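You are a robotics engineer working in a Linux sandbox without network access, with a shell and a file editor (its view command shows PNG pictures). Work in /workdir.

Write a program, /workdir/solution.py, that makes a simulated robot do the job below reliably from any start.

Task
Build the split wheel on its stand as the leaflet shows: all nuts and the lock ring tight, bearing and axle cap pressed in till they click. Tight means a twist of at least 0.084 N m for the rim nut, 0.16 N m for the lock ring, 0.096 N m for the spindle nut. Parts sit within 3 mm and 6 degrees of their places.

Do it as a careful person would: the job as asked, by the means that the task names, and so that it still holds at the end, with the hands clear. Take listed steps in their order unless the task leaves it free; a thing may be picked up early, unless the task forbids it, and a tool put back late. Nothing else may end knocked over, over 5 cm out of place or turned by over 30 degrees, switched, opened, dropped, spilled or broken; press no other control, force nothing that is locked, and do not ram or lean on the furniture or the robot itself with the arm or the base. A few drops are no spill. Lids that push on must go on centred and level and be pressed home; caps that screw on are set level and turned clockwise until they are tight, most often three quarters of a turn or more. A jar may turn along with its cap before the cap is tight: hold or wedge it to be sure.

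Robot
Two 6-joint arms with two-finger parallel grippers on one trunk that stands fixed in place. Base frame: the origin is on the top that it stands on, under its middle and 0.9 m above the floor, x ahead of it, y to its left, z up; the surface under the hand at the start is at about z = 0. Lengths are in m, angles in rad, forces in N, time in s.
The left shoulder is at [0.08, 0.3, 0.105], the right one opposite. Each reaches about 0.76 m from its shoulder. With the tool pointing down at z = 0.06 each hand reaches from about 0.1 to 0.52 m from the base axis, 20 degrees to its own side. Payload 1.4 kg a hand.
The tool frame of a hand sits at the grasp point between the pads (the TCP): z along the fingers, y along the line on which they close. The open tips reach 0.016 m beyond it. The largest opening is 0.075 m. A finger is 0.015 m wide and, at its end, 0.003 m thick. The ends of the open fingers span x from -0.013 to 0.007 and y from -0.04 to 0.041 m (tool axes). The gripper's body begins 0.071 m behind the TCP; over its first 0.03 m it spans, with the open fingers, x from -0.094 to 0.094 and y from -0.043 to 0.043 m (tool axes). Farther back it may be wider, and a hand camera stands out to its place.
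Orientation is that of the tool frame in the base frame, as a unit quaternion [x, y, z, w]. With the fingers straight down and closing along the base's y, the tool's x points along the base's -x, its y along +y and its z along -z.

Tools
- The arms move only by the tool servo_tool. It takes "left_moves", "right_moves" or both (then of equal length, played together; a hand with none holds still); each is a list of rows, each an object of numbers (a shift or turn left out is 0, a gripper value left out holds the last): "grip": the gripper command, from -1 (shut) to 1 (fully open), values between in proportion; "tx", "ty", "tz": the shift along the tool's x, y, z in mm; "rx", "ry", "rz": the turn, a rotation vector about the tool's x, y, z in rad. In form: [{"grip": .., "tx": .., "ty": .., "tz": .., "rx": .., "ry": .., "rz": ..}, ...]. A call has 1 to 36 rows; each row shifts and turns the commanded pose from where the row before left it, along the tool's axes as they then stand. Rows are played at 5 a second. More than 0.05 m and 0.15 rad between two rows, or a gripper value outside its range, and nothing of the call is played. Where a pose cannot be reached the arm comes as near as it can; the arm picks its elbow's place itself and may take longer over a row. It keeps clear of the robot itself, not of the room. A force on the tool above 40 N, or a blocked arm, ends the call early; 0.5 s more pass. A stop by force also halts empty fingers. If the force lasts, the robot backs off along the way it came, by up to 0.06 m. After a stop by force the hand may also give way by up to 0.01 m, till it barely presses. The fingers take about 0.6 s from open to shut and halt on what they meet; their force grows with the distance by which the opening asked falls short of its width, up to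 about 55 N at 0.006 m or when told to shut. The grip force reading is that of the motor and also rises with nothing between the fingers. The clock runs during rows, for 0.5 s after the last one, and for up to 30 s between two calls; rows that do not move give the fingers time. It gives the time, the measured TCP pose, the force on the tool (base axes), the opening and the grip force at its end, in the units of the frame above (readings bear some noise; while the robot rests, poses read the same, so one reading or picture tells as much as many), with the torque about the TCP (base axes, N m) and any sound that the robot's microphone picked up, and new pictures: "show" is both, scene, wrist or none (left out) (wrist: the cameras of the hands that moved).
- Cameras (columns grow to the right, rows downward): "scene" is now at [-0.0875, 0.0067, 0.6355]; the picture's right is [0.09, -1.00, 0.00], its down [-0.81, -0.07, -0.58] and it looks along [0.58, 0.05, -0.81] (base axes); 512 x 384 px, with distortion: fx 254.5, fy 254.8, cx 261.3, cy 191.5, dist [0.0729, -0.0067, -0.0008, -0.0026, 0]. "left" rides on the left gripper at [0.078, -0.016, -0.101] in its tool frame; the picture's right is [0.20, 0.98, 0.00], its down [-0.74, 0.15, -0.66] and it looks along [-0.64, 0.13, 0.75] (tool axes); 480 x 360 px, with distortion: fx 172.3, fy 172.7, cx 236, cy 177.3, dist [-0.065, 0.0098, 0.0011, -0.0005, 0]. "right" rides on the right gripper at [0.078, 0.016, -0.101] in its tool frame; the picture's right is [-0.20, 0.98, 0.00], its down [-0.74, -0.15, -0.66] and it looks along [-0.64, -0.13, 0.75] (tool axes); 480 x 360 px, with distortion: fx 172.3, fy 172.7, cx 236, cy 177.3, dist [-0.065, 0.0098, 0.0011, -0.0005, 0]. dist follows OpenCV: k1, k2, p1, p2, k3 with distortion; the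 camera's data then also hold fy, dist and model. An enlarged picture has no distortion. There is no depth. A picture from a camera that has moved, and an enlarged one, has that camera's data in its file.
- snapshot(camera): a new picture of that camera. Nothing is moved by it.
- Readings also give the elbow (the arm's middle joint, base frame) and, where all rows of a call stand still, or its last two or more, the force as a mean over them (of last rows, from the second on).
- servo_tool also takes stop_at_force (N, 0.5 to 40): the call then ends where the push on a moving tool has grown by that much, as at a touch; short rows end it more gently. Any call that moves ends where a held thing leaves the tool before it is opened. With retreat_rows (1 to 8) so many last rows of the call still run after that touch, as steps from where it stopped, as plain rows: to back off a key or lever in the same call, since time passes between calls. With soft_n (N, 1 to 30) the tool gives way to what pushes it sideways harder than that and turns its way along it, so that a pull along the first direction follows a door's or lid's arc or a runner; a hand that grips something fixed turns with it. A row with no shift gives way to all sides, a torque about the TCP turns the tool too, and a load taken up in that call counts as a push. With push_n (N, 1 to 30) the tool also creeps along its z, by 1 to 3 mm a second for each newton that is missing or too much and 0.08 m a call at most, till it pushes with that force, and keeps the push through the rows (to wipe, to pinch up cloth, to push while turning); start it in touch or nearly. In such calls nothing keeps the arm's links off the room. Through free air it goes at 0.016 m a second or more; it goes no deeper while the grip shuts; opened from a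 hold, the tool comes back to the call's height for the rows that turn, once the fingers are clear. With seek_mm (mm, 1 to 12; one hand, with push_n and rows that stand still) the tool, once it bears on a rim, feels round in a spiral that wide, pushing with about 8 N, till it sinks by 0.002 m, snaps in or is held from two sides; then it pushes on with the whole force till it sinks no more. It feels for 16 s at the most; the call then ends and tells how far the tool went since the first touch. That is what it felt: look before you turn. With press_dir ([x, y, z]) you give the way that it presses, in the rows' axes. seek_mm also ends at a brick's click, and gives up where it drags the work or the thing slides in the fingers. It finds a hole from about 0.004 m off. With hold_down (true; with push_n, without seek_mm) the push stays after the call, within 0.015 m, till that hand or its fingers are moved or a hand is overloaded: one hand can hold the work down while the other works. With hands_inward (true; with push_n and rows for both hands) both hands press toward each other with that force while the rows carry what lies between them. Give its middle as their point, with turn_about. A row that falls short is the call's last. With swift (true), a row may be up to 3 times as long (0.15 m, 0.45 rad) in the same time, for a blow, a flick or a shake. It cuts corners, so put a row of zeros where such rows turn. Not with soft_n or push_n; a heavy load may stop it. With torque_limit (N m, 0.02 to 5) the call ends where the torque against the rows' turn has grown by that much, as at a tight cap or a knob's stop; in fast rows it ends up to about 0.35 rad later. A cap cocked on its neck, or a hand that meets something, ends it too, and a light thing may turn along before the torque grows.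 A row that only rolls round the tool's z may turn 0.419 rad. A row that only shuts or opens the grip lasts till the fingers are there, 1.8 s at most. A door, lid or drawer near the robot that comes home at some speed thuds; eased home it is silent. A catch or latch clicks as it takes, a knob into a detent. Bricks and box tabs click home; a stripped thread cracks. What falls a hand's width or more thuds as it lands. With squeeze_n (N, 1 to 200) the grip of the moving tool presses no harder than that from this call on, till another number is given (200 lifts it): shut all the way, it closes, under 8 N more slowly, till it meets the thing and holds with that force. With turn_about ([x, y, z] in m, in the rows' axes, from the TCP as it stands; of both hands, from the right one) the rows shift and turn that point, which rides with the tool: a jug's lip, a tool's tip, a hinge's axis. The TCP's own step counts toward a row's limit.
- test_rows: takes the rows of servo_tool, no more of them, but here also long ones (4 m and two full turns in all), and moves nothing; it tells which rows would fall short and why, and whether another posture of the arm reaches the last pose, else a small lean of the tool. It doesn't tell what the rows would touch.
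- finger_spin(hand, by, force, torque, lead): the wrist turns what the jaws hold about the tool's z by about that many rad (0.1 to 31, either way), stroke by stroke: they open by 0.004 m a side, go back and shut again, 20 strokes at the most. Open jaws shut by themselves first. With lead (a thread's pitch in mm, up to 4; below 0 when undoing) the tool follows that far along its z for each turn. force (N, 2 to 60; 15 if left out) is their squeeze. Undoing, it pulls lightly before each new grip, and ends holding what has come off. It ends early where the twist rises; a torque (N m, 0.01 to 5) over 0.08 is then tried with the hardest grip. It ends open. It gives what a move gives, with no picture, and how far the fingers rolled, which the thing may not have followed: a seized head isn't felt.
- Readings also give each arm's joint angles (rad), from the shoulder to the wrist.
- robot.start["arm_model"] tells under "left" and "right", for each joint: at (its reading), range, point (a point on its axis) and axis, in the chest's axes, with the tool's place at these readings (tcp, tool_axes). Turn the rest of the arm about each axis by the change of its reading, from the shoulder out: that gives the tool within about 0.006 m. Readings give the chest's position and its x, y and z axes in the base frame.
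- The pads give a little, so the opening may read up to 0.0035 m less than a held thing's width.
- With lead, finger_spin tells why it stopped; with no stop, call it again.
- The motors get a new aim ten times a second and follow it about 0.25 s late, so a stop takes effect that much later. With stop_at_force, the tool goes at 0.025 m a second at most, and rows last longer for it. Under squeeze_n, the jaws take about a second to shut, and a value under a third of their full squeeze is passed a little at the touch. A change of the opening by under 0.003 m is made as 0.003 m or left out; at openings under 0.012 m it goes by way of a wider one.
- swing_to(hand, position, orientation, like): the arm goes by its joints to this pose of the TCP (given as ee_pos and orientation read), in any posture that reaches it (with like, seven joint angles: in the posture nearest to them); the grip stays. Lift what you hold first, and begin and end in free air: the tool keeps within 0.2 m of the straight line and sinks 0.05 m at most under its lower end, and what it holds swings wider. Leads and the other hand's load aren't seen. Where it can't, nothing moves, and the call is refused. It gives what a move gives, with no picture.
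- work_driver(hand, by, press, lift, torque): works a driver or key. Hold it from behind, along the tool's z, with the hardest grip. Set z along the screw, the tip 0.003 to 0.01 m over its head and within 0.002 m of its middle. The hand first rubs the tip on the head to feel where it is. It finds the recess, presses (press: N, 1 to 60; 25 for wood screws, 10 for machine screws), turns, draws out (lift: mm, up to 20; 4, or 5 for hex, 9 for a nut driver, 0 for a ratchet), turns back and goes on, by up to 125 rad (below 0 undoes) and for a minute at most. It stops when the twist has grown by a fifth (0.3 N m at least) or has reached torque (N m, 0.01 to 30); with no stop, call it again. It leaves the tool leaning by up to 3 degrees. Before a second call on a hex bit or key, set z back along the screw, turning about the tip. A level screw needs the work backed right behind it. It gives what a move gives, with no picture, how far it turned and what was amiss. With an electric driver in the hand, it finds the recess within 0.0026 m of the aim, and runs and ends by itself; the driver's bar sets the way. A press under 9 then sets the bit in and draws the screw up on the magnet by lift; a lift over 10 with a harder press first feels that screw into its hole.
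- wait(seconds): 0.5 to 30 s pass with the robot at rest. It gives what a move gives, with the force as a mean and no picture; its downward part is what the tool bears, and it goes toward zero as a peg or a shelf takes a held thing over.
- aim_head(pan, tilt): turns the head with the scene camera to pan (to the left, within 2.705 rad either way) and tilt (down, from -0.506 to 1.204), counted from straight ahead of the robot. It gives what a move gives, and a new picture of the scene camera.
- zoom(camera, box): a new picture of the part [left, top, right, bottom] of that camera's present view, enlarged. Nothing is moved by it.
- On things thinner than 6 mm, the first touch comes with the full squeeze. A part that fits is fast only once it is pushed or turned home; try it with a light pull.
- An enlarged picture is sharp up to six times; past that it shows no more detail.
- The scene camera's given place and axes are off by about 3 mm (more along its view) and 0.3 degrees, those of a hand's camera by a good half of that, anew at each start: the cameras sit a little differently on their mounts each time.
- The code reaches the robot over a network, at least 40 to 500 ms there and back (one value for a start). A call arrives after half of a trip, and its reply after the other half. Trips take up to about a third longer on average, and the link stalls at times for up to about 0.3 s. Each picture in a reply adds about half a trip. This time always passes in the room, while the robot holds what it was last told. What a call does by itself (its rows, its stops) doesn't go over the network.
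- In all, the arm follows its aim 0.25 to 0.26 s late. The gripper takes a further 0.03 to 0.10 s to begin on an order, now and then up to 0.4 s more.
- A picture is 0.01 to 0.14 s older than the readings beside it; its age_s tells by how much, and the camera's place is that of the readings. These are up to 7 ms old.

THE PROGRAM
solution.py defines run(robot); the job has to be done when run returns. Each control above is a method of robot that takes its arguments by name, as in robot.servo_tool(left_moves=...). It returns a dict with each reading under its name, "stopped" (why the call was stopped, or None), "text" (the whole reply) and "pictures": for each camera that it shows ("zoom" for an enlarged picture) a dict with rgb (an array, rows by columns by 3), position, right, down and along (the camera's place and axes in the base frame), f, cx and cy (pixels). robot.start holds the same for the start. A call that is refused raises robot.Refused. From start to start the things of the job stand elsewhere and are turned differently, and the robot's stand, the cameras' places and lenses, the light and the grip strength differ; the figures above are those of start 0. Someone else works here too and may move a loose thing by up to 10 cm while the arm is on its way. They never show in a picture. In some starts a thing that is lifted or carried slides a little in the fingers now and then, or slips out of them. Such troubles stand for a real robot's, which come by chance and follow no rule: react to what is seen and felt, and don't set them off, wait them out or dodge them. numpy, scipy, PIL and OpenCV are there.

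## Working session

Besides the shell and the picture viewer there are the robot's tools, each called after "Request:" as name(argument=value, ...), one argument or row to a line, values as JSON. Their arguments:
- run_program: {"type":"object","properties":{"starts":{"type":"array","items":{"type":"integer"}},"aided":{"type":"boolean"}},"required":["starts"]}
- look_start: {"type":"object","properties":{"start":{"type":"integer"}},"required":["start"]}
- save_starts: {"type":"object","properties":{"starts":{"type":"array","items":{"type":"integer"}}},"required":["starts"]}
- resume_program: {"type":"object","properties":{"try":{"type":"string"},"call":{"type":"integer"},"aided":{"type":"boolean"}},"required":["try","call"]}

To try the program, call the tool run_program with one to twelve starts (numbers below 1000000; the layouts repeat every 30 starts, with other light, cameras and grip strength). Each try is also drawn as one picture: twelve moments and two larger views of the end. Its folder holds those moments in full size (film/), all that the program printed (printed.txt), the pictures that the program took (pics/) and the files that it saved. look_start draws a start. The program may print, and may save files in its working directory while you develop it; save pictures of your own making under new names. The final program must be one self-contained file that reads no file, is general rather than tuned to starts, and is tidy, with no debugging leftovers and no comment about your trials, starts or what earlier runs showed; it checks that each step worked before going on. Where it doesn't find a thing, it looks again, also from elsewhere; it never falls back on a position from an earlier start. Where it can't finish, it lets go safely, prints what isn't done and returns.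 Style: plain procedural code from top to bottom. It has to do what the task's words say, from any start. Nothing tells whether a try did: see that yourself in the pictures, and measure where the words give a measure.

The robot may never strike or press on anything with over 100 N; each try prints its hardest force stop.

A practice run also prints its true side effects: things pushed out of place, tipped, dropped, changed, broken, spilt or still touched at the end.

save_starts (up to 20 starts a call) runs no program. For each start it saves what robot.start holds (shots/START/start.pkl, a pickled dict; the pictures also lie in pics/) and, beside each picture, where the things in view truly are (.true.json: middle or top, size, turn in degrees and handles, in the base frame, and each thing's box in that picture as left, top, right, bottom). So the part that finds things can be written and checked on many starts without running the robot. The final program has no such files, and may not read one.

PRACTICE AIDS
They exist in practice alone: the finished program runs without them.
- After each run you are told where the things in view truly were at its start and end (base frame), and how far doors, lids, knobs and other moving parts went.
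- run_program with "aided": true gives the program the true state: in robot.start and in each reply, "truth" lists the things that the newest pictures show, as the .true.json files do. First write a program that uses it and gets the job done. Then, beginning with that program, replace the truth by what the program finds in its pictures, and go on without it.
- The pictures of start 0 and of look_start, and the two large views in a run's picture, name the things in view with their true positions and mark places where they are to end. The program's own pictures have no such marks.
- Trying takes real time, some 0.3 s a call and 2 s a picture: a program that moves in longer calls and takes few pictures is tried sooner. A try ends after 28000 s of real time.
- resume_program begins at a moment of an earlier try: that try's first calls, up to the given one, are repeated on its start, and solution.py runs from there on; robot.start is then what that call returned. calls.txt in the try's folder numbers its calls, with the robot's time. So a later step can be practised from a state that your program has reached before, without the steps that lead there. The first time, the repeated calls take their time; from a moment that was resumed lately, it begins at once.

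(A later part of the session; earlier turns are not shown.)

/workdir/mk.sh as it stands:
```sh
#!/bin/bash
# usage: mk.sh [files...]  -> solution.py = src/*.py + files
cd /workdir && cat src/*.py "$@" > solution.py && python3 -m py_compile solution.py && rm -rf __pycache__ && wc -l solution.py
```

```bash
cd /workdir && ls && wc -l src/*.py devtail.py exp1.py dv.py mk.sh && cat src/a_head.py
```

```text
ba.py
dev.py
devtail.py
dv.py
exp1.py
kin.py
mk.sh
mont.py
pics
runs
shots
solution.py
src
start0
trk.py
  243 src/a_head.py
  174 src/b_vision.py
  121 src/c_arm.py
  127 src/d_look.py
  169 src/e_move.py
   77 src/g_plan.py
   84 src/h_work.py
   73 devtail.py
   75 exp1.py
   39 dv.py
    3 mk.sh
 1185 total
"""Builds the split wheel on its stand, step by step as the leaflet shows.

The scene camera maps the kit. Each hand then calibrates itself against that map with its own
camera, and every grasp and fitting is aimed by matching models of the parts to a close picture.
"""
from types import SimpleNamespace as Thing

import cv2
import numpy as np
from scipy.ndimage import map_coordinates
from scipy.spatial.transform import Rotation

MM = 0.001
DEG = np.pi / 180
UP = np.array([0.0, 0.0, 1.0])
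BOARD = 9 * MM
TIP = 16 * MM
OPENING = 75 * MM
STUD_CIRCLE = 50 * MM


def ring(inner, outer, height):
    return [(inner, 0), (outer, 0), (outer, height), (inner, height)]


def bolt_circle(radius, count, first):
    angles = (first + np.arange(count) * 360 / count) * DEG
    return [(radius * np.cos(a), radius * np.sin(a)) for a in angles]


# Shapes in mm. profile: the (radius, height) outline that is turned about the part's axis;
# marks: further circles (radius, height, x, y); corners: the radii of the corners of a polygon that
# stands for the outermost wall; period: the turn after which it looks the same.
SHAPES = {
    "hub": dict(profile=[(0, 0), (25, 0), (25, 15.7), (68.8, 15.7), (68.8, 18.4), (61, 18.4), (61, 46),
                         (59.05, 50.4), (17, 50.4), (17, 93.6), (15.8, 95.2), (13.9, 95.2), (13.2, 88),
                         (9.3, 88), (9.3, 49), (5, 49), (5, 126), (4.2, 127.1), (0, 127.1)], period=90),
    "stud": dict(profile=[(0, 0), (3.9, 0), (3.9, 21.6), (3, 22.9), (0, 22.9)]),
    "tyre": dict(profile=[(61.5, 2), (70, 0), (80, 0.5), (88.4, 4.8), (91.6, 12), (92, 18.5), (91.6, 25),
                          (88.4, 32.2), (80, 36.5), (70, 37), (61.5, 35)]),
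    "outer rim": dict(profile=[(17.6, 0), (59, 0), (59, 6), (68.7, 6), (68.7, 9), (23, 9), (23, 19), (17.6, 19)],
                      marks=[(4.55, 9, x, y) for x, y in bolt_circle(50, 4, 45)], period=90),
    "rim washer": dict(profile=ring(4.5, 8.5, 2)),
    "rim nut": dict(profile=ring(4.2, 6.5, 10), corners=[7.5] * 6, period=60),
    "disc spacer": dict(profile=ring(17.8, 22.3, 8)),
    "brake rotor": dict(profile=[(17.8, 0), (54.8, 0), (54.8, 3), (23.7, 3), (23.7, 9), (17.8, 9)]),
    "lock ring": dict(profile=[(18.6, 0), (22.8, 0), (22.8, 9), (17.2, 9), (17.2, 1.8)], corners=[24, 22.8] * 30, period=12),
    "spacer tube": dict(profile=[(5.5, 0), (7.95, 0), (7.95, 37.8), (6.2, 38), (5.5, 37)]),
    "hub bearing": dict(profile=[(5.2, 0.4), (12.9, 0.4), (12.9, 7.4), (5.2, 7.4)], marks=[(10.6, 8, 0, 0), (6.9, 8, 0, 0)]),
    "axle spacer": dict(profile=ring(5.8, 8.9, 10)),
    "wide washer": dict(profile=ring(5.5, 12.5, 3)),
    "spindle nut": dict(profile=ring(5.2, 8.5, 9), corners=[9.8] * 6, period=60),
    "axle cap": dict(profile=[(0, 0), (8.5, 0), (8.5, 11), (5.6, 14.1), (0, 14.1)]),
}


# ---------------------------------------------------------------- poses

def pose(position=(0, 0, 0), turn=(0, 0, 0)):
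    """A 4 x 4 pose from a position and a rotation vector."""
    T = np.eye(4)
    T[:3, :3] = Rotation.from_rotvec(turn).as_matrix()
    T[:3, 3] = position
    return T


def nudged(T, step):
    """T shifted by step[:3] and turned about its own origin by step[3:], both in the outer axes."""
    out = pose(T[:3, 3] + step[:3], step[3:])
    out[:3, :3] = out[:3, :3] @ T[:3, :3]
    return out


def about_z(angle):
    return pose(turn=(0, 0, angle))


def raised(T, height):
    return pose(height * UP) @ T


def difference(A, B):
    """The step that nudges B into A."""
    turn = Rotation.from_matrix(A[..., :3, :3] @ np.swapaxes(B[..., :3, :3], -1, -2)).as_rotvec()
    return np.concatenate([A[..., :3, 3] - B[..., :3, 3], turn], -1)


def inverse(T):
    return np.linalg.inv(T)


def carried(T, points):
    return points @ np.swapaxes(T[..., :3, :3], -1, -2) + T[..., None, :3, 3]


def unit(v):
    return v / (np.linalg.norm(v, axis=-1, keepdims=True) + 1e-12)


def heading(T):
    return np.arctan2(T[1, 0], T[0, 0])


def lean(T):
    return np.arccos(np.clip(T[2, 2], -1, 1))


def wrapped(angle, period=2 * np.pi):
    return (angle + period / 2) % period - period / 2


def spread(xy=0.0, z=0.0, tilt=0.0, yaw=0.0):
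    """The covariance of a pose from its uncertainties in mm and degrees."""
    return np.diag(np.array([xy * MM, xy * MM, z * MM, tilt * DEG, tilt * DEG, yaw * DEG]) ** 2)


# ---------------------------------------------------------------- models of the parts and the fingers

def profile_of(kind):
    return np.array(SHAPES[kind]["profile"], float) * MM


def radius_of(kind):
    return profile_of(kind)[:, 0].max()


def height_of(kind):
    return profile_of(kind)[:, 1].max()


def section_of(kind):
    """The signed distance (m) to the profile, on a grid of 0.25 mm that begins 20 mm under the foot."""
    shape = SHAPES[kind]
    if "section" not in shape:
        corners = np.array(shape["profile"], float) + [0, 20]
        filled = np.zeros((corners.max(0)[::-1] * 4 + 80).astype(int), np.uint8)
        cv2.fillPoly(filled, [np.rint(corners * 4).astype(np.int32)], 1)
        outside, inside = (cv2.distanceTransform(m, cv2.DIST_L2, 5) for m in (1 - filled, filled))
        shape["section"] = (outside - np.maximum(inside - 1, 0)) * MM / 4
    return shape["section"]


def distance_to(kind, points):
    """How far points in the part's own frame lie outside it."""
    section = section_of(kind)
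    cells = np.rint(np.stack([points[..., 2] * 4000 + 80, np.hypot(points[..., 0], points[..., 1]) * 4000], -1))
    inside = np.clip(cells, 0, np.array(section.shape) - 1).astype(int)
    return section[inside[..., 0], inside[..., 1]] + np.abs(cells - inside).max(-1) / 4000


def solids_of(part):
    """The (kind, pose) pairs that make up a part."""
    solids = [(part.kind, part.pose)]
    if part.kind == "hub":
        solids += [("stud", part.pose @ pose((x, y, 50.4 * MM))) for x, y in bolt_circle(STUD_CIRCLE, 4, 45)]
    return solids


def outline(kind, eye, spacing):
    """Points and tangents of the edges and silhouettes that face the eye, all in the part's frame."""
    shape, profile = SHAPES[kind], profile_of(kind)
    sides = np.roll(profile, -1, 0) - profile
    normals = unit(np.c_[sides[:, 1], -sides[:, 0]])
    points, tangents = [], []

    def add_circle(radius, centre, faces=None):
        angles = np.linspace(0, 2 * np.pi, int(np.clip(2 * np.pi * radius / spacing, 16, 160)), endpoint=False)
        out = np.c_[np.cos(angles), np.sin(angles), 0 * angles]
        on = out * radius + centre
        keep = np.ones(len(on), bool)
        if faces is not None:
            a, b = (((eye - on) * (out * n[0] + UP * n[1])).sum(1) > 0 for n in faces)
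            keep = (a != b) | (a & b & (faces[0] @ faces[1] < 0.75))
        points.append(on[keep])
        tangents.append(np.cross(UP, out)[keep])

    def add_line(a, b):
        count = int(np.clip(np.linalg.norm(b - a) / spacing, 2, 20))
        points.append(np.linspace(a, b, count + 2)[1:-1])
        tangents.append(np.tile(unit(b - a), (count, 1)))

    for i, (r, z) in enumerate(profile):
        before, after = normals[i - 1], normals[i]
        if r == 0 or before[0] * after[1] <= before[1] * after[0]:
            continue
        if "corners" in shape and r == profile[:, 0].max():
            radii = np.array(shape["corners"]) * MM
            corners = np.c_[radii[:, None] * bolt_circle(1, len(radii), 0), np.full(len(radii), z)]
            ends = np.roll(corners, -1, 0)
            facing = ((eye - corners) * np.cross(ends - corners, UP)).sum(1) > 0
            for k in range(len(radii)):
                if facing[k] or (eye[2] - z) * (2 * (z > 0) - 1) > 0:
                    add_line(corners[k], ends[k])
                if z == 0 and facing[k] != facing[k - 1] and radii[k] == radii.max():
                    add_line(corners[k], corners[k] + UP * sides[i, 1])
            continue
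        add_circle(r, UP * z, (before, after))
        if after[0] > 0.9999 and sides[i, 1] > 3 * MM and np.hypot(*eye[:2]) > r:
            for side in (1, -1):
                angle = np.arctan2(eye[1], eye[0]) + side * np.arccos(r / np.hypot(*eye[:2]))
                foot = np.array([r * np.cos(angle), r * np.sin(angle), z])
                add_line(foot, foot + UP * sides[i, 1])
    for r, z, x, y in shape.get("marks", []):
        add_circle(r * MM, np.array([x, y, z]) * MM)
    return np.vstack(points), np.vstack(tangents)


def finger_back(z):
    """The tool x of a finger's sloping edge at the tool z."""
    return np.interp(z, np.array([-60, -40, -20, 0, 16]) * MM, np.array([-94, -62, -41, -20, -5]) * MM)


def finger_thickness(z):
    return np.interp(z, np.array([-60, -20, 16]) * MM, np.array([27, 10, 3]) * MM)


def in_fingers(points, width):
    """Which points of the tool frame lie in the fingers or the gripper's body, with a little to spare."""
    x, y, z = points[..., 0], np.abs(points[..., 1]) - width / 2, points[..., 2]
    return ((z < TIP + MM) & (x < 8 * MM) & (x > finger_back(z) - MM)
            & ((y > -0.5 * MM) | (z < -58 * MM)) & (y < finger_thickness(z) + 1.5 * MM))


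def hidden(points, eye, solids, tool=None, width=0.0):
    """Which points the solids or the fingers hide from the eye."""
    rays, reach = unit(eye - points), np.linalg.norm(eye - points, axis=1)
    out = np.zeros(len(points), bool)
    if tool is not None:
        steps = np.arange(70, 160, 1.5) * MM
        along = carried(inverse(tool), eye - steps[:, None] * rays[:, None])
        out = (in_fingers(along, width) & (steps < reach[:, None] + MM)).any(1)
    for kind, T in solids:
        size = np.hypot(radius_of(kind), height_of(kind) / 2)
        steps = np.cumsum(np.minimum(0.3 * 1.15 ** np.arange(100), 2.5)) * MM
        steps = steps[steps < 2 * size]
        start, way = carried(inverse(T), points), rays @ T[:3, :3]
        to_middle = UP * height_of(kind) / 2 - start
        nearest = np.clip((to_middle * way).sum(1), 0, reach)
        near = ~out & (np.linalg.norm(to_middle - nearest[:, None] * way, axis=1) < size)
        lengths = np.maximum(nearest[near] - size, 0)[:, None] + steps
        along = start[near, None] + lengths[..., None] * way[near, None]
        out[near] = (distance_to(kind, along) < -0.2 * MM).any(1)
    return out
```

```bash
cd /workdir && cat src/b_vision.py
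```

```text
# ---------------------------------------------------------------- pictures

def camera_pose(picture):
    T = pose(picture["position"])
    T[:3, :3] = Rotation.from_matrix(np.c_[picture["right"], picture["down"], picture["along"]]).as_matrix()
    return T


def view_of(picture, camera):
    """An enlarged picture, ready for matching, as taken from the given camera pose."""
    rgb = picture["rgb"].astype(np.float32)
    return Thing(pose=camera, f=picture["f"], centre=np.array([picture["cx"], picture["cy"]]), rgb=rgb,
                 tones=np.sqrt(cv2.GaussianBlur(rgb, (0, 0), 0.8) + 10), edges=None)


def project(view, points):
    seen = carried(inverse(view.pose), points)
    return view.centre + view.f * seen[..., :2] / np.maximum(seen[..., 2:], 1e-3)


def in_view(view, points, margin=4):
    pixels = project(view, points)
    return ((pixels > margin) & (pixels < np.array(view.rgb.shape[1::-1]) - 1 - margin)).all(-1)


def zoom_box(lens, camera, points, least):
    """The box of the plain picture that holds the points, at least so many pixels wide."""
    seen = carried(inverse(camera), np.asarray(points, float))
    xy = np.clip(seen[:, :2] / np.maximum(seen[:, 2:], 1e-3), -1.6, 1.6)
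    r2 = (xy ** 2).sum(1, keepdims=True)
    pixels = [lens["cx"], lens["cy"]] + lens["f"] * xy * (1 + lens["dist"][0] * r2 + lens["dist"][1] * r2 ** 2)
    size = np.array(lens["rgb"].shape[1::-1])
    low, high = np.clip(pixels.min(0), 0, size), np.clip(pixels.max(0), 0, size)
    half = size * np.clip(((high - low) / size).max(), least / size[0], 0.8) / 2
    middle = np.clip((low + high) / 2, half, size - half)
    return [int(v) for v in np.r_[middle - half, middle + half]]


def edge_maps(tones):
    """Edge strength from 0 to 1 for each of eight directions."""
    gx, gy = cv2.Sobel(tones, -1, 1, 0) / 8, cv2.Sobel(tones, -1, 0, 1) / 8
    xx, xy, yy = (gx * gx).sum(2), (gx * gy).sum(2), (gy * gy).sum(2)
    strength, direction = np.sqrt(xx + yy), np.arctan2(2 * xy, xx - yy)
    crest = np.clip(2.5 * (strength / (cv2.GaussianBlur(strength, (0, 0), 2.5) + 0.01) - 0.8), 0, 1)
    weight = crest * (xx + yy) / (xx + yy + 0.2 ** 2)
    return np.array([weight * np.exp(4 * (np.cos(direction - k * np.pi / 4) - 1)) for k in range(8)], np.float32)


def direction_bins(normals):
    return np.rint(np.arctan2(normals[:, 1], normals[:, 0]) / (np.pi / 8)).astype(int) % 8


def nearest_edges(view, pixels, normals, reach):
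    """How far along each normal the picture's edge lies, and whether there is one."""
    steps = np.arange(-reach - 1, reach + 1.1, 0.5)
    line = pixels[:, None] + steps[:, None] * normals[:, None]
    tones = np.stack([map_coordinates(view.tones[..., c], [line[..., 1], line[..., 0]], order=1, mode="nearest")
                      for c in range(3)], -1)
    slope = np.linalg.norm(tones[:, 2:] - tones[:, :-2], axis=-1)
    peaks = (slope[:, 1:-1] >= slope[:, :-2]) & (slope[:, 1:-1] > slope[:, 2:])
    best = np.argmax(peaks * slope[:, 1:-1] * np.exp(-(steps[2:-2] / reach) ** 2), 1) + 1
    a, b, c = (slope[np.arange(len(best)), best + k] for k in (-1, 0, 1))
    return steps[best + 1] + 0.25 * (a - c) / np.minimum(a - 2 * b + c, -1e-6), peaks.any(1) & (b > 0.12)


def visible_edges(view, parts, others, tool=None, width=0.0):
    """For each part, the points and tangents (in its own frame) of the edges that the view shows."""
    eye, found = view.pose[:3, 3], []
    solids = [solid for part in list(parts) + list(others) for solid in solids_of(part)]
    for part in parts:
        points, tangents = [], []
        for kind, T in solids_of(part):
            on, along = outline(kind, carried(inverse(T), eye[None])[0], 4 * np.linalg.norm(T[:3, 3] - eye) / view.f)
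            points.append(carried(T, on))
            tangents.append(along @ T[:3, :3].T)
        points, tangents = np.vstack(points), np.vstack(tangents)
        keep = in_view(view, points)
        if keep.any():
            keep[keep] = ~hidden(points[keep], eye, solids, tool, width)
        found.append((carried(inverse(part.pose), points[keep]), tangents[keep] @ part.pose[:3, :3]))
    return found


def pixel_motion(view, points, centre):
    """How the pixels of the points move with a step about the centre: an array of n x 2 x 6."""
    seen = carried(inverse(view.pose), points)
    axes = view.pose[:3, :3].T
    shift = view.f / seen[:, 2, None, None] * (axes[:2] - (seen[:, :2] / seen[:, 2:])[..., None] * axes[2])
    return np.concatenate([shift, np.cross((points - centre)[:, None], shift)], -1)


def edge_pixels(view, points, tangents):
    pixels = project(view, points)
    along = unit(project(view, points + 0.1 * MM * tangents) - pixels)
    return pixels, np.c_[along[:, 1], -along[:, 0]]


def root_of(covariance):
    values, vectors = np.linalg.eigh(covariance)
    keep = values > 1e-12
    return vectors[:, keep] * np.sqrt(values[keep])


def search_step(view, points, tangents, centre, covariance):
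    """The step that best lays the edges on the picture, by a random search that narrows down."""
    root, rng = root_of(covariance), np.random.default_rng(len(points))
    if len(points) < 12 or root.size == 0:
        return np.zeros(6)
    if view.edges is None:
        view.edges = edge_maps(view.tones)
    chosen = rng.permutation(len(points))[:350]
    pixels, normals = edge_pixels(view, points[chosen], tangents[chosen])
    motion = (pixel_motion(view, points[chosen], centre) @ root).astype(np.float32)
    effect = np.einsum("nai,naj->ij", motion, motion) / len(motion)
    mean, scatter, bins = np.zeros(len(effect)), np.eye(len(effect)), direction_bins(normals)
    for attempt in range(16):
        blur = np.sqrt(np.trace(effect @ scatter))
        if blur < 0.8:
            break
        shrink = max(1, int(blur / 6))
        maps = np.array([cv2.GaussianBlur(cv2.resize(m, None, fx=1 / shrink, fy=1 / shrink, interpolation=cv2.INTER_AREA),
                                          (0, 0), max(0.2 * blur / shrink, 0.6)) for m in view.edges])
        tries = rng.multivariate_normal(mean, scatter, 1200 if attempt else 5000).astype(np.float32)
        u, v = (np.clip((pixels[:, k] + 0.5 + tries @ motion[:, k].T) / shrink, 0, maps.shape[2 - k] - 1).astype(int)
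                for k in (0, 1))
        score = np.log(maps[bins, v, u].mean(1) + 1e-4) - 0.006 * (tries ** 2).sum(1)
        elite = tries[np.argsort(-score)[:45]]
        mean, scatter = elite.mean(0), 0.2 * scatter + 0.9 * np.atleast_2d(np.cov(elite.T))
    return root @ mean


def refine(sightings, movers, reaches=(4, 3, 2, 2)):
    """Fits poses to edges. Each mover has a pose, the pose expected of it, and that one's covariance.

    A sighting has a view, edges in a part's frame, place() that gives that part's and the camera's
    pose, and the movers (with a sign) that move the part in the picture. Leaves each mover's pose
    and remaining covariance, and each sighting's share of edges that matched.
    """
    roots = [root_of(m.doubt) for m in movers]
    ends = np.cumsum([0] + [root.shape[1] for root in roots])
    column = {id(m): (slice(ends[i], ends[i + 1]), roots[i]) for i, m in enumerate(movers)}
    sightings = [s for s in sightings if len(s.points)]
    for reach in reaches if sightings else ():
        rows, offsets, found = [], [], []
        for s in sightings:
            T, s.view.pose = s.place()
            points = carried(T, s.points)
            pixels, normals = edge_pixels(s.view, points, s.tangents @ T[:3, :3].T)
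            offset, ok = nearest_edges(s.view, pixels, normals, reach)
            row = np.zeros((len(points), ends[-1]))
            for mover, sign, frame in s.movers:
                span, root = column[id(mover)]
                axes = np.kron(np.eye(2), frame[:3, :3])
                motion = pixel_motion(s.view, points, (frame @ mover.pose)[:3, 3])
                row[:, span] = sign * np.einsum("na,nai->ni", normals, motion) @ axes @ root
            rows.append(row), offsets.append(offset), found.append(ok & in_view(s.view, points, 2))
        rows, offsets, found = np.vstack(rows), np.concatenate(offsets), np.concatenate(found)
        pull = np.concatenate([np.linalg.lstsq(root, difference(m.expected, m.pose), rcond=None)[0]
                               for m, root in zip(movers, roots)])
        change = np.zeros(ends[-1])
        for scale in reach / np.array([1.5, 2.5, 3.0]):
            weights = found / (1 + ((offsets - rows @ change) / scale) ** 2) ** 2 / 1.5 ** 2
            remaining = np.linalg.inv(rows.T @ (rows * weights[:, None]) + np.eye(ends[-1]))
            change = remaining @ (rows.T @ (weights * offsets) + pull)
        for m in movers:
            span, root = column[id(m)]
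            m.pose, m.left = nudged(m.pose, root @ change[span]), root @ remaining[span, span] @ root.T
        matched = found & (np.abs(offsets - rows @ change) < 1.0)
        for s, part in zip(sightings, np.split(matched, np.cumsum([len(s.points) for s in sightings]))):
            s.match = part.mean()
    for s in sightings:
        s.view.pose = s.place()[1]
```

```bash
cd /workdir && cat src/c_arm.py src/d_look.py
```

```text
# ---------------------------------------------------------------- the arm and its calibration

JOINTS = [0, 1, 3, 4, 5, 6]


def screw(axes, points, angles):
    """The motions of turning by the angles about the axes through the points."""
    T = np.tile(np.eye(4), (len(angles), 1, 1))
    T[:, :3, :3] = Rotation.from_rotvec(angles[:, None] * axes).as_matrix()
    T[:, :3, 3] = points - T[:, :3, :3] @ points
    return T


def links(arm, q, errors=None):
    """For rows of joint angles: the motion of each link from the model's posture, and the tool's pose.

    The errors hold a small step for each joint and the tool, and how far three joints sag under their lever.
    """
    q = np.atleast_2d(q)
    T, chain = np.eye(4), []
    if errors is not None:
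        errors = np.broadcast_to(errors, (len(q), 45))
        ideal, tool = links(arm, q)
        wrist = carried(ideal[4], arm.points[5:])[:, 0]
        q = q.copy()
        for k in (1, 2, 3):
            lever = wrist - carried(ideal[k], arm.points[k:k + 1])[:, 0]
            q[:, k] += errors[:, 41 + k] * (np.hypot(lever[:, 0], lever[:, 1]) - 0.25 * (k < 3)) / 0.25
    for k in range(7):
        if errors is not None:
            centre = arm.points[k] if k < 6 else arm.home[:3, 3]
            slip = np.tile(np.eye(4), (len(q), 1, 1))
            slip[:, :3, :3] = Rotation.from_rotvec(errors[:, 6 * k + 3:6 * k + 6].copy()).as_matrix()
            slip[:, :3, 3] = centre - slip[:, :3, :3] @ centre + errors[:, 6 * k:6 * k + 3]
            T = T @ slip
        if k < 6:
            T = T @ screw(arm.axes[k], arm.points[k], q[:, k] - arm.rest[k])
            chain.append(T)
    return chain, T @ arm.home


def joints_for(arm, targets):
    """Joint readings that truly bring the tool to each target, and how far they stay from their limits."""
    targets = np.reshape(targets, (-1, 4, 4))
    wrist = carried(targets, carried(inverse(arm.home), arm.points[5:]))[:, 0] - arm.points[0]
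    bearing = np.arctan2(wrist[:, 1], wrist[:, 0])
    q = np.tile([0, 0.6, 1.2, 1.2, np.pi / 2, 0], (len(targets), 1))
    q[:, 0] = bearing * np.sign(arm.axes[0, 2])
    q[:, 5] = wrapped(np.arctan2(-targets[:, 0, 1], targets[:, 1, 1]) - bearing) * np.sign(arm.axes[5, 2])
    for _ in range(9):
        chain, tool = links(arm, q, arm.errors)
        miss = difference(targets, tool)
        if np.abs(miss).max() < 2e-5:
            break
        axes = np.stack([T[:, :3, :3] @ axis for T, axis in zip(chain, arm.axes)], 1)
        points = np.stack([carried(T, point[None])[:, 0] for T, point in zip(chain, arm.points)], 1)
        J = np.concatenate([np.cross(axes, tool[:, None, :3, 3] - points), axes], 2)
        step = np.linalg.solve(J @ np.swapaxes(J, 1, 2) + 1e-5 * np.eye(6), J @ miss[..., None])[..., 0]
        q += step / np.maximum(1, np.abs(step).max(1, keepdims=True) / 0.4)
    room = np.minimum(q - arm.limits[:, 0], arm.limits[:, 1] - q).min(1)
    return q, np.where(np.abs(miss).max(1) < 0.5 * MM, room, -1.0)


def note_readings(arm, reply):
    arm.reading = pose(reply[arm.name + "_ee_pos"], Rotation.from_quat(reply[arm.name + "_orientation"]).as_rotvec())
    arm.q = np.array(reply[arm.name + "_joint angles"])[JOINTS]
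    arm.width = reply[arm.name + "_grip_width"]
    arm.force = np.array(reply[arm.name + "_wrist_force"])


def make_arm(robot, name):
    start, model = robot.start, robot.start["arm_model"][name]
    chest = pose(start["chest position"])
    chest[:3, :3] = np.array(start["chest axes"]).T
    home = pose(model["tcp"], Rotation.from_matrix(np.array(model["tool_axes"]).T).as_rotvec())
    arm = Thing(name=name, home=chest @ home, rest=np.array(model["at"])[JOINTS],
                limits=np.array(model["range"])[JOINTS], lens=start["pictures"][name],
                axes=unit(np.array(model["axis"])[JOINTS] @ chest[:3, :3].T),
                points=carried(chest, np.array(model["point"])[JOINTS]),
                errors=np.zeros(45), play=np.zeros(6), lead=np.zeros(6), held=None, grip=None, calibrated=False)
    note_readings(arm, start)
    arm.aim = arm.reading
    arm.mount = inverse(arm.reading) @ camera_pose(arm.lens)
    arm.doubt = np.zeros((45, 45))
    for k in range(7):
        block = spread(7, 5, 0.7, 0.7) if k == 0 else spread(1, 1, 0.25, 0.25)
        if k < 6:
            block[3:, 3:] += np.outer(arm.axes[k], arm.axes[k]) * (1.8 * DEG) ** 2
        arm.doubt[6 * k:6 * k + 6, 6 * k:6 * k + 6] = block
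    arm.doubt[42:, 42:] = np.eye(3) * (0.6 * DEG) ** 2
    return arm


def modelled_tool(arm):
    return links(arm, arm.q, arm.errors)[1][0] @ inverse(links(arm, arm.q)[1][0]) @ arm.reading


def tool_pose(arm):
    """Where the tool truly is: the reading, the calibration, and what the last look showed beyond both."""
    return nudged(modelled_tool(arm), arm.play)


def error_effects(arm):
    tools = links(arm, np.tile(arm.q, (46, 1)), arm.errors + 1e-5 * np.eye(46, 45))[1]
    return difference(tools[:45], tools[45]).T / 1e-5


def tool_doubt(arm):
    effects = error_effects(arm)
    return effects @ arm.doubt @ effects.T + spread(0.6, 0.5, 0.15, 0.15)


def learn_tool(arm, seen, remaining):
    """Takes in a fit of the tool's pose that began from modelled_tool and tool_doubt."""
    doubt = tool_doubt(arm)
    gain = arm.doubt @ error_effects(arm).T @ np.linalg.inv(doubt)
    arm.errors = arm.errors + gain @ difference(seen, modelled_tool(arm))
    arm.doubt = arm.doubt - gain @ (doubt - remaining) @ gain.T
    arm.play = difference(seen, modelled_tool(arm))


# ---------------------------------------------------------------- looking with a hand's camera

def mover(T, doubt):
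    return Thing(pose=T, expected=T, doubt=doubt, left=doubt)


def take_picture(world, arm, points, least):
    camera = modelled_tool(arm) @ arm.mount
    box = zoom_box(arm.lens, camera, points, least)
    return view_of(world.robot.zoom(camera=arm.name, box=box)["pictures"]["zoom"], camera)


def match_view(world, arm, view, wanted=(), grip_doubt=None):
    """Fits the tool, the wheel's turn, the wanted parts (pairs of part and doubt) and the held part to a picture.

    Changes nothing. Returns the fit: these poses, and for each part its share of matched edges.
    """
    tool, wheel = mover(modelled_tool(arm), tool_doubt(arm)), mover(np.eye(4), spread(yaw=world.wheel_doubt))
    view.pose = tool.pose @ arm.mount
    doubts = {id(part): doubt for part, doubt in wanted}
    parts = [p for p in world.parts if p.state != "lost" and p is not arm.held and (
        id(p) in doubts or np.linalg.norm(project(view, p.pose[None, :3, 3])[0] - view.centre) < 2.5 * view.f)]
    fits = [mover(p.pose, doubts.get(id(p), p.doubt)) for p in parts]
    for fit, part in zip(fits, parts):
        fit.part, fit.frame = part, (wheel if part.state == "fitted" else None)
    if arm.held:
        fits.append(mover(arm.grip, grip_doubt))
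        fits[-1].part, fits[-1].frame = arm.held, tool
    hub, outside = world.hub.pose, np.eye(4)

    def frame_of(fit):
        return hub @ wheel.pose @ inverse(hub) if fit.frame is wheel else tool.pose if fit.frame is tool else outside

    def edges():
        view.pose = tool.pose @ arm.mount
        return visible_edges(view, [Thing(kind=f.part.kind, pose=frame_of(f) @ f.pose) for f in fits], [], tool.pose, arm.width)

    def search(members, moved, frame):
        """The step of the mover, given in the frame, that lays the members on the picture."""
        view.pose, axes = tool.pose @ arm.mount, np.kron(np.eye(2), frame[:3, :3])
        placed = [(frame_of(f) @ f.pose, *its) for f, its in zip(fits, seen) if any(f is m for m in members)]
        if not placed:
            return np.zeros(6)
        points = np.vstack([carried(T, on) for T, on, _ in placed])
        tangents = np.vstack([along @ T[:3, :3].T for T, _, along in placed])
        return axes.T @ search_step(view, points, tangents, (frame @ moved.pose)[:3, 3], axes @ moved.doubt @ axes.T)

    seen = edges()
    tool.pose = nudged(tool.pose, -search([f for f in fits if f.frame is not tool], tool, outside))
    wheel.pose = nudged(wheel.pose, search([f for f in fits if f.frame is wheel], wheel, hub))
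    for fit in fits:
        if id(fit.part) in doubts or fit.frame is tool:
            fit.pose = nudged(fit.pose, search([fit], fit, frame_of(fit)))
    for reaches in ((4, 3), (2, 2)):
        sightings = [Thing(view=view, points=on, tangents=along, match=0.0,
                           place=lambda fit=fit: (frame_of(fit) @ fit.pose, tool.pose @ arm.mount),
                           movers=[(fit, 1, frame_of(fit))] + [(tool, -1, outside)] * (fit.frame is not tool)
                           + [(wheel, 1, hub)] * (fit.frame is wheel)) for fit, (on, along) in zip(fits, edges())]
        refine(sightings, [tool, wheel] + fits, reaches)
    for fit, s in zip(fits, sightings):
        fit.match, fit.count, fit.placed = s.match, len(s.points), frame_of(fit) @ fit.pose
    around = [f for f in fits if f.frame is not tool]
    count = sum(f.count for f in around)
    return Thing(tool=tool, turn=hub @ wheel.pose @ inverse(hub), grip=fits[-1] if arm.held else None, count=count,
                 of={id(f.part): f for f in fits}, match=sum(f.match * f.count for f in around) / max(count, 1))


def box_about(T, radius, height):
    return carried(T, np.array([(x, y, z) for x, y in bolt_circle(radius, 8, 0) for z in (0, height)]))


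def look(world, arm, part=None, doubt=None, about=None, grip_doubt=None):
    """Looks at a part, at the held part and about further points. Takes in what matched and returns the fit."""
    margin = 12 * MM + 2 * np.sqrt(np.trace(tool_doubt(arm)[:2, :2]))
    points = [] if about is None else [about]
    if part:
        points.append(box_about(part.pose, radius_of(part.kind) + margin, height_of(part.kind)))
    if arm.held:
        points.append(box_about(tool_pose(arm) @ arm.grip, radius_of(arm.held.kind) + 4 * MM, height_of(arm.held.kind)))
    view = take_picture(world, arm, np.vstack(points), 100)
    wanted = [(part, doubt)] if part else []
    fit = match_view(world, arm, view, wanted, grip_doubt)
    if arm.held and fit.grip.match < 0.7:
        wider = match_view(world, arm, view, wanted, spread(3, 3, 6, 12 * ("period" in SHAPES[arm.held.kind])))
        fit = wider if wider.grip.match > fit.grip.match + 0.05 else fit
    if fit.match > 0.45:
        learn_tool(arm, fit.tool.pose, fit.tool.left)
        for fitted in (p for p in world.parts if p.state == "fitted"):
            fitted.pose = fit.turn @ fitted.pose
    fit.part = fit.of.get(id(part))
    fit.seen = bool(part) and fit.part.count > 15 and fit.part.match > 0.5
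    if fit.seen:
        part.pose = nudged(fit.part.placed, difference(tool_pose(arm), fit.tool.pose) * [1, 1, 1, 0, 0, 0])
    fit.holding = bool(arm.held) and fit.grip.count > 15 and fit.grip.match > 0.5
    if fit.holding:
        arm.grip = fit.grip.pose
    return fit


def fingertip_pixel(view, tip, root):
    """The end of the dark finger that points from root to about tip, in pixels."""
    light = view.rgb.max(2)
    pixels = np.stack(np.indices(light.shape)[::-1], -1)
    near = np.linalg.norm(pixels - tip, axis=-1) < 1.5 * np.linalg.norm(tip - root)
    dark = near & (light < np.percentile(light[near], [3, 60]).mean())
    labels = cv2.connectedComponents(dark.astype(np.uint8))[1]
    finger = pixels[labels == np.argmax(np.bincount(labels[dark], minlength=1))]
    ahead = finger @ unit(tip - root)
    return finger[ahead > ahead.max() - 3].mean(0)


def calibrate_mount(world, arm):
    """Finds where the hand's camera truly sits, from its view of the two fingertips. Returns whether it could."""
    tips, roots = (np.array([(7 * MM, side * (arm.width / 2 + out), z) for side in (1, -1)])
                   for out, z in ((1.3 * MM, TIP), (2.5 * MM, 2 * MM)))
    view = take_picture(world, arm, carried(modelled_tool(arm), np.vstack([tips * 1.3, roots * [1, 1.3, -5]])), 100)
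    view.pose = arm.mount
    pixels = np.array([fingertip_pixel(view, *pair) for pair in zip(project(view, tips), project(view, roots))])
    rays = np.c_[(pixels - view.centre) / view.f, [1, 1]] @ arm.mount[:3, :3].T
    depths = np.linalg.lstsq(rays.T * [1, -1], tips[0] - tips[1], rcond=None)[0]
    eyes = tips - depths[:, None] * rays
    if np.linalg.norm(eyes[0] - eyes[1]) > 1.2 * MM or np.linalg.norm(eyes.mean(0) - arm.mount[:3, 3]) > 8 * MM:
        return False
    arm.mount = pose(eyes.mean(0) - arm.mount[:3, 3]) @ arm.mount
    return True
```

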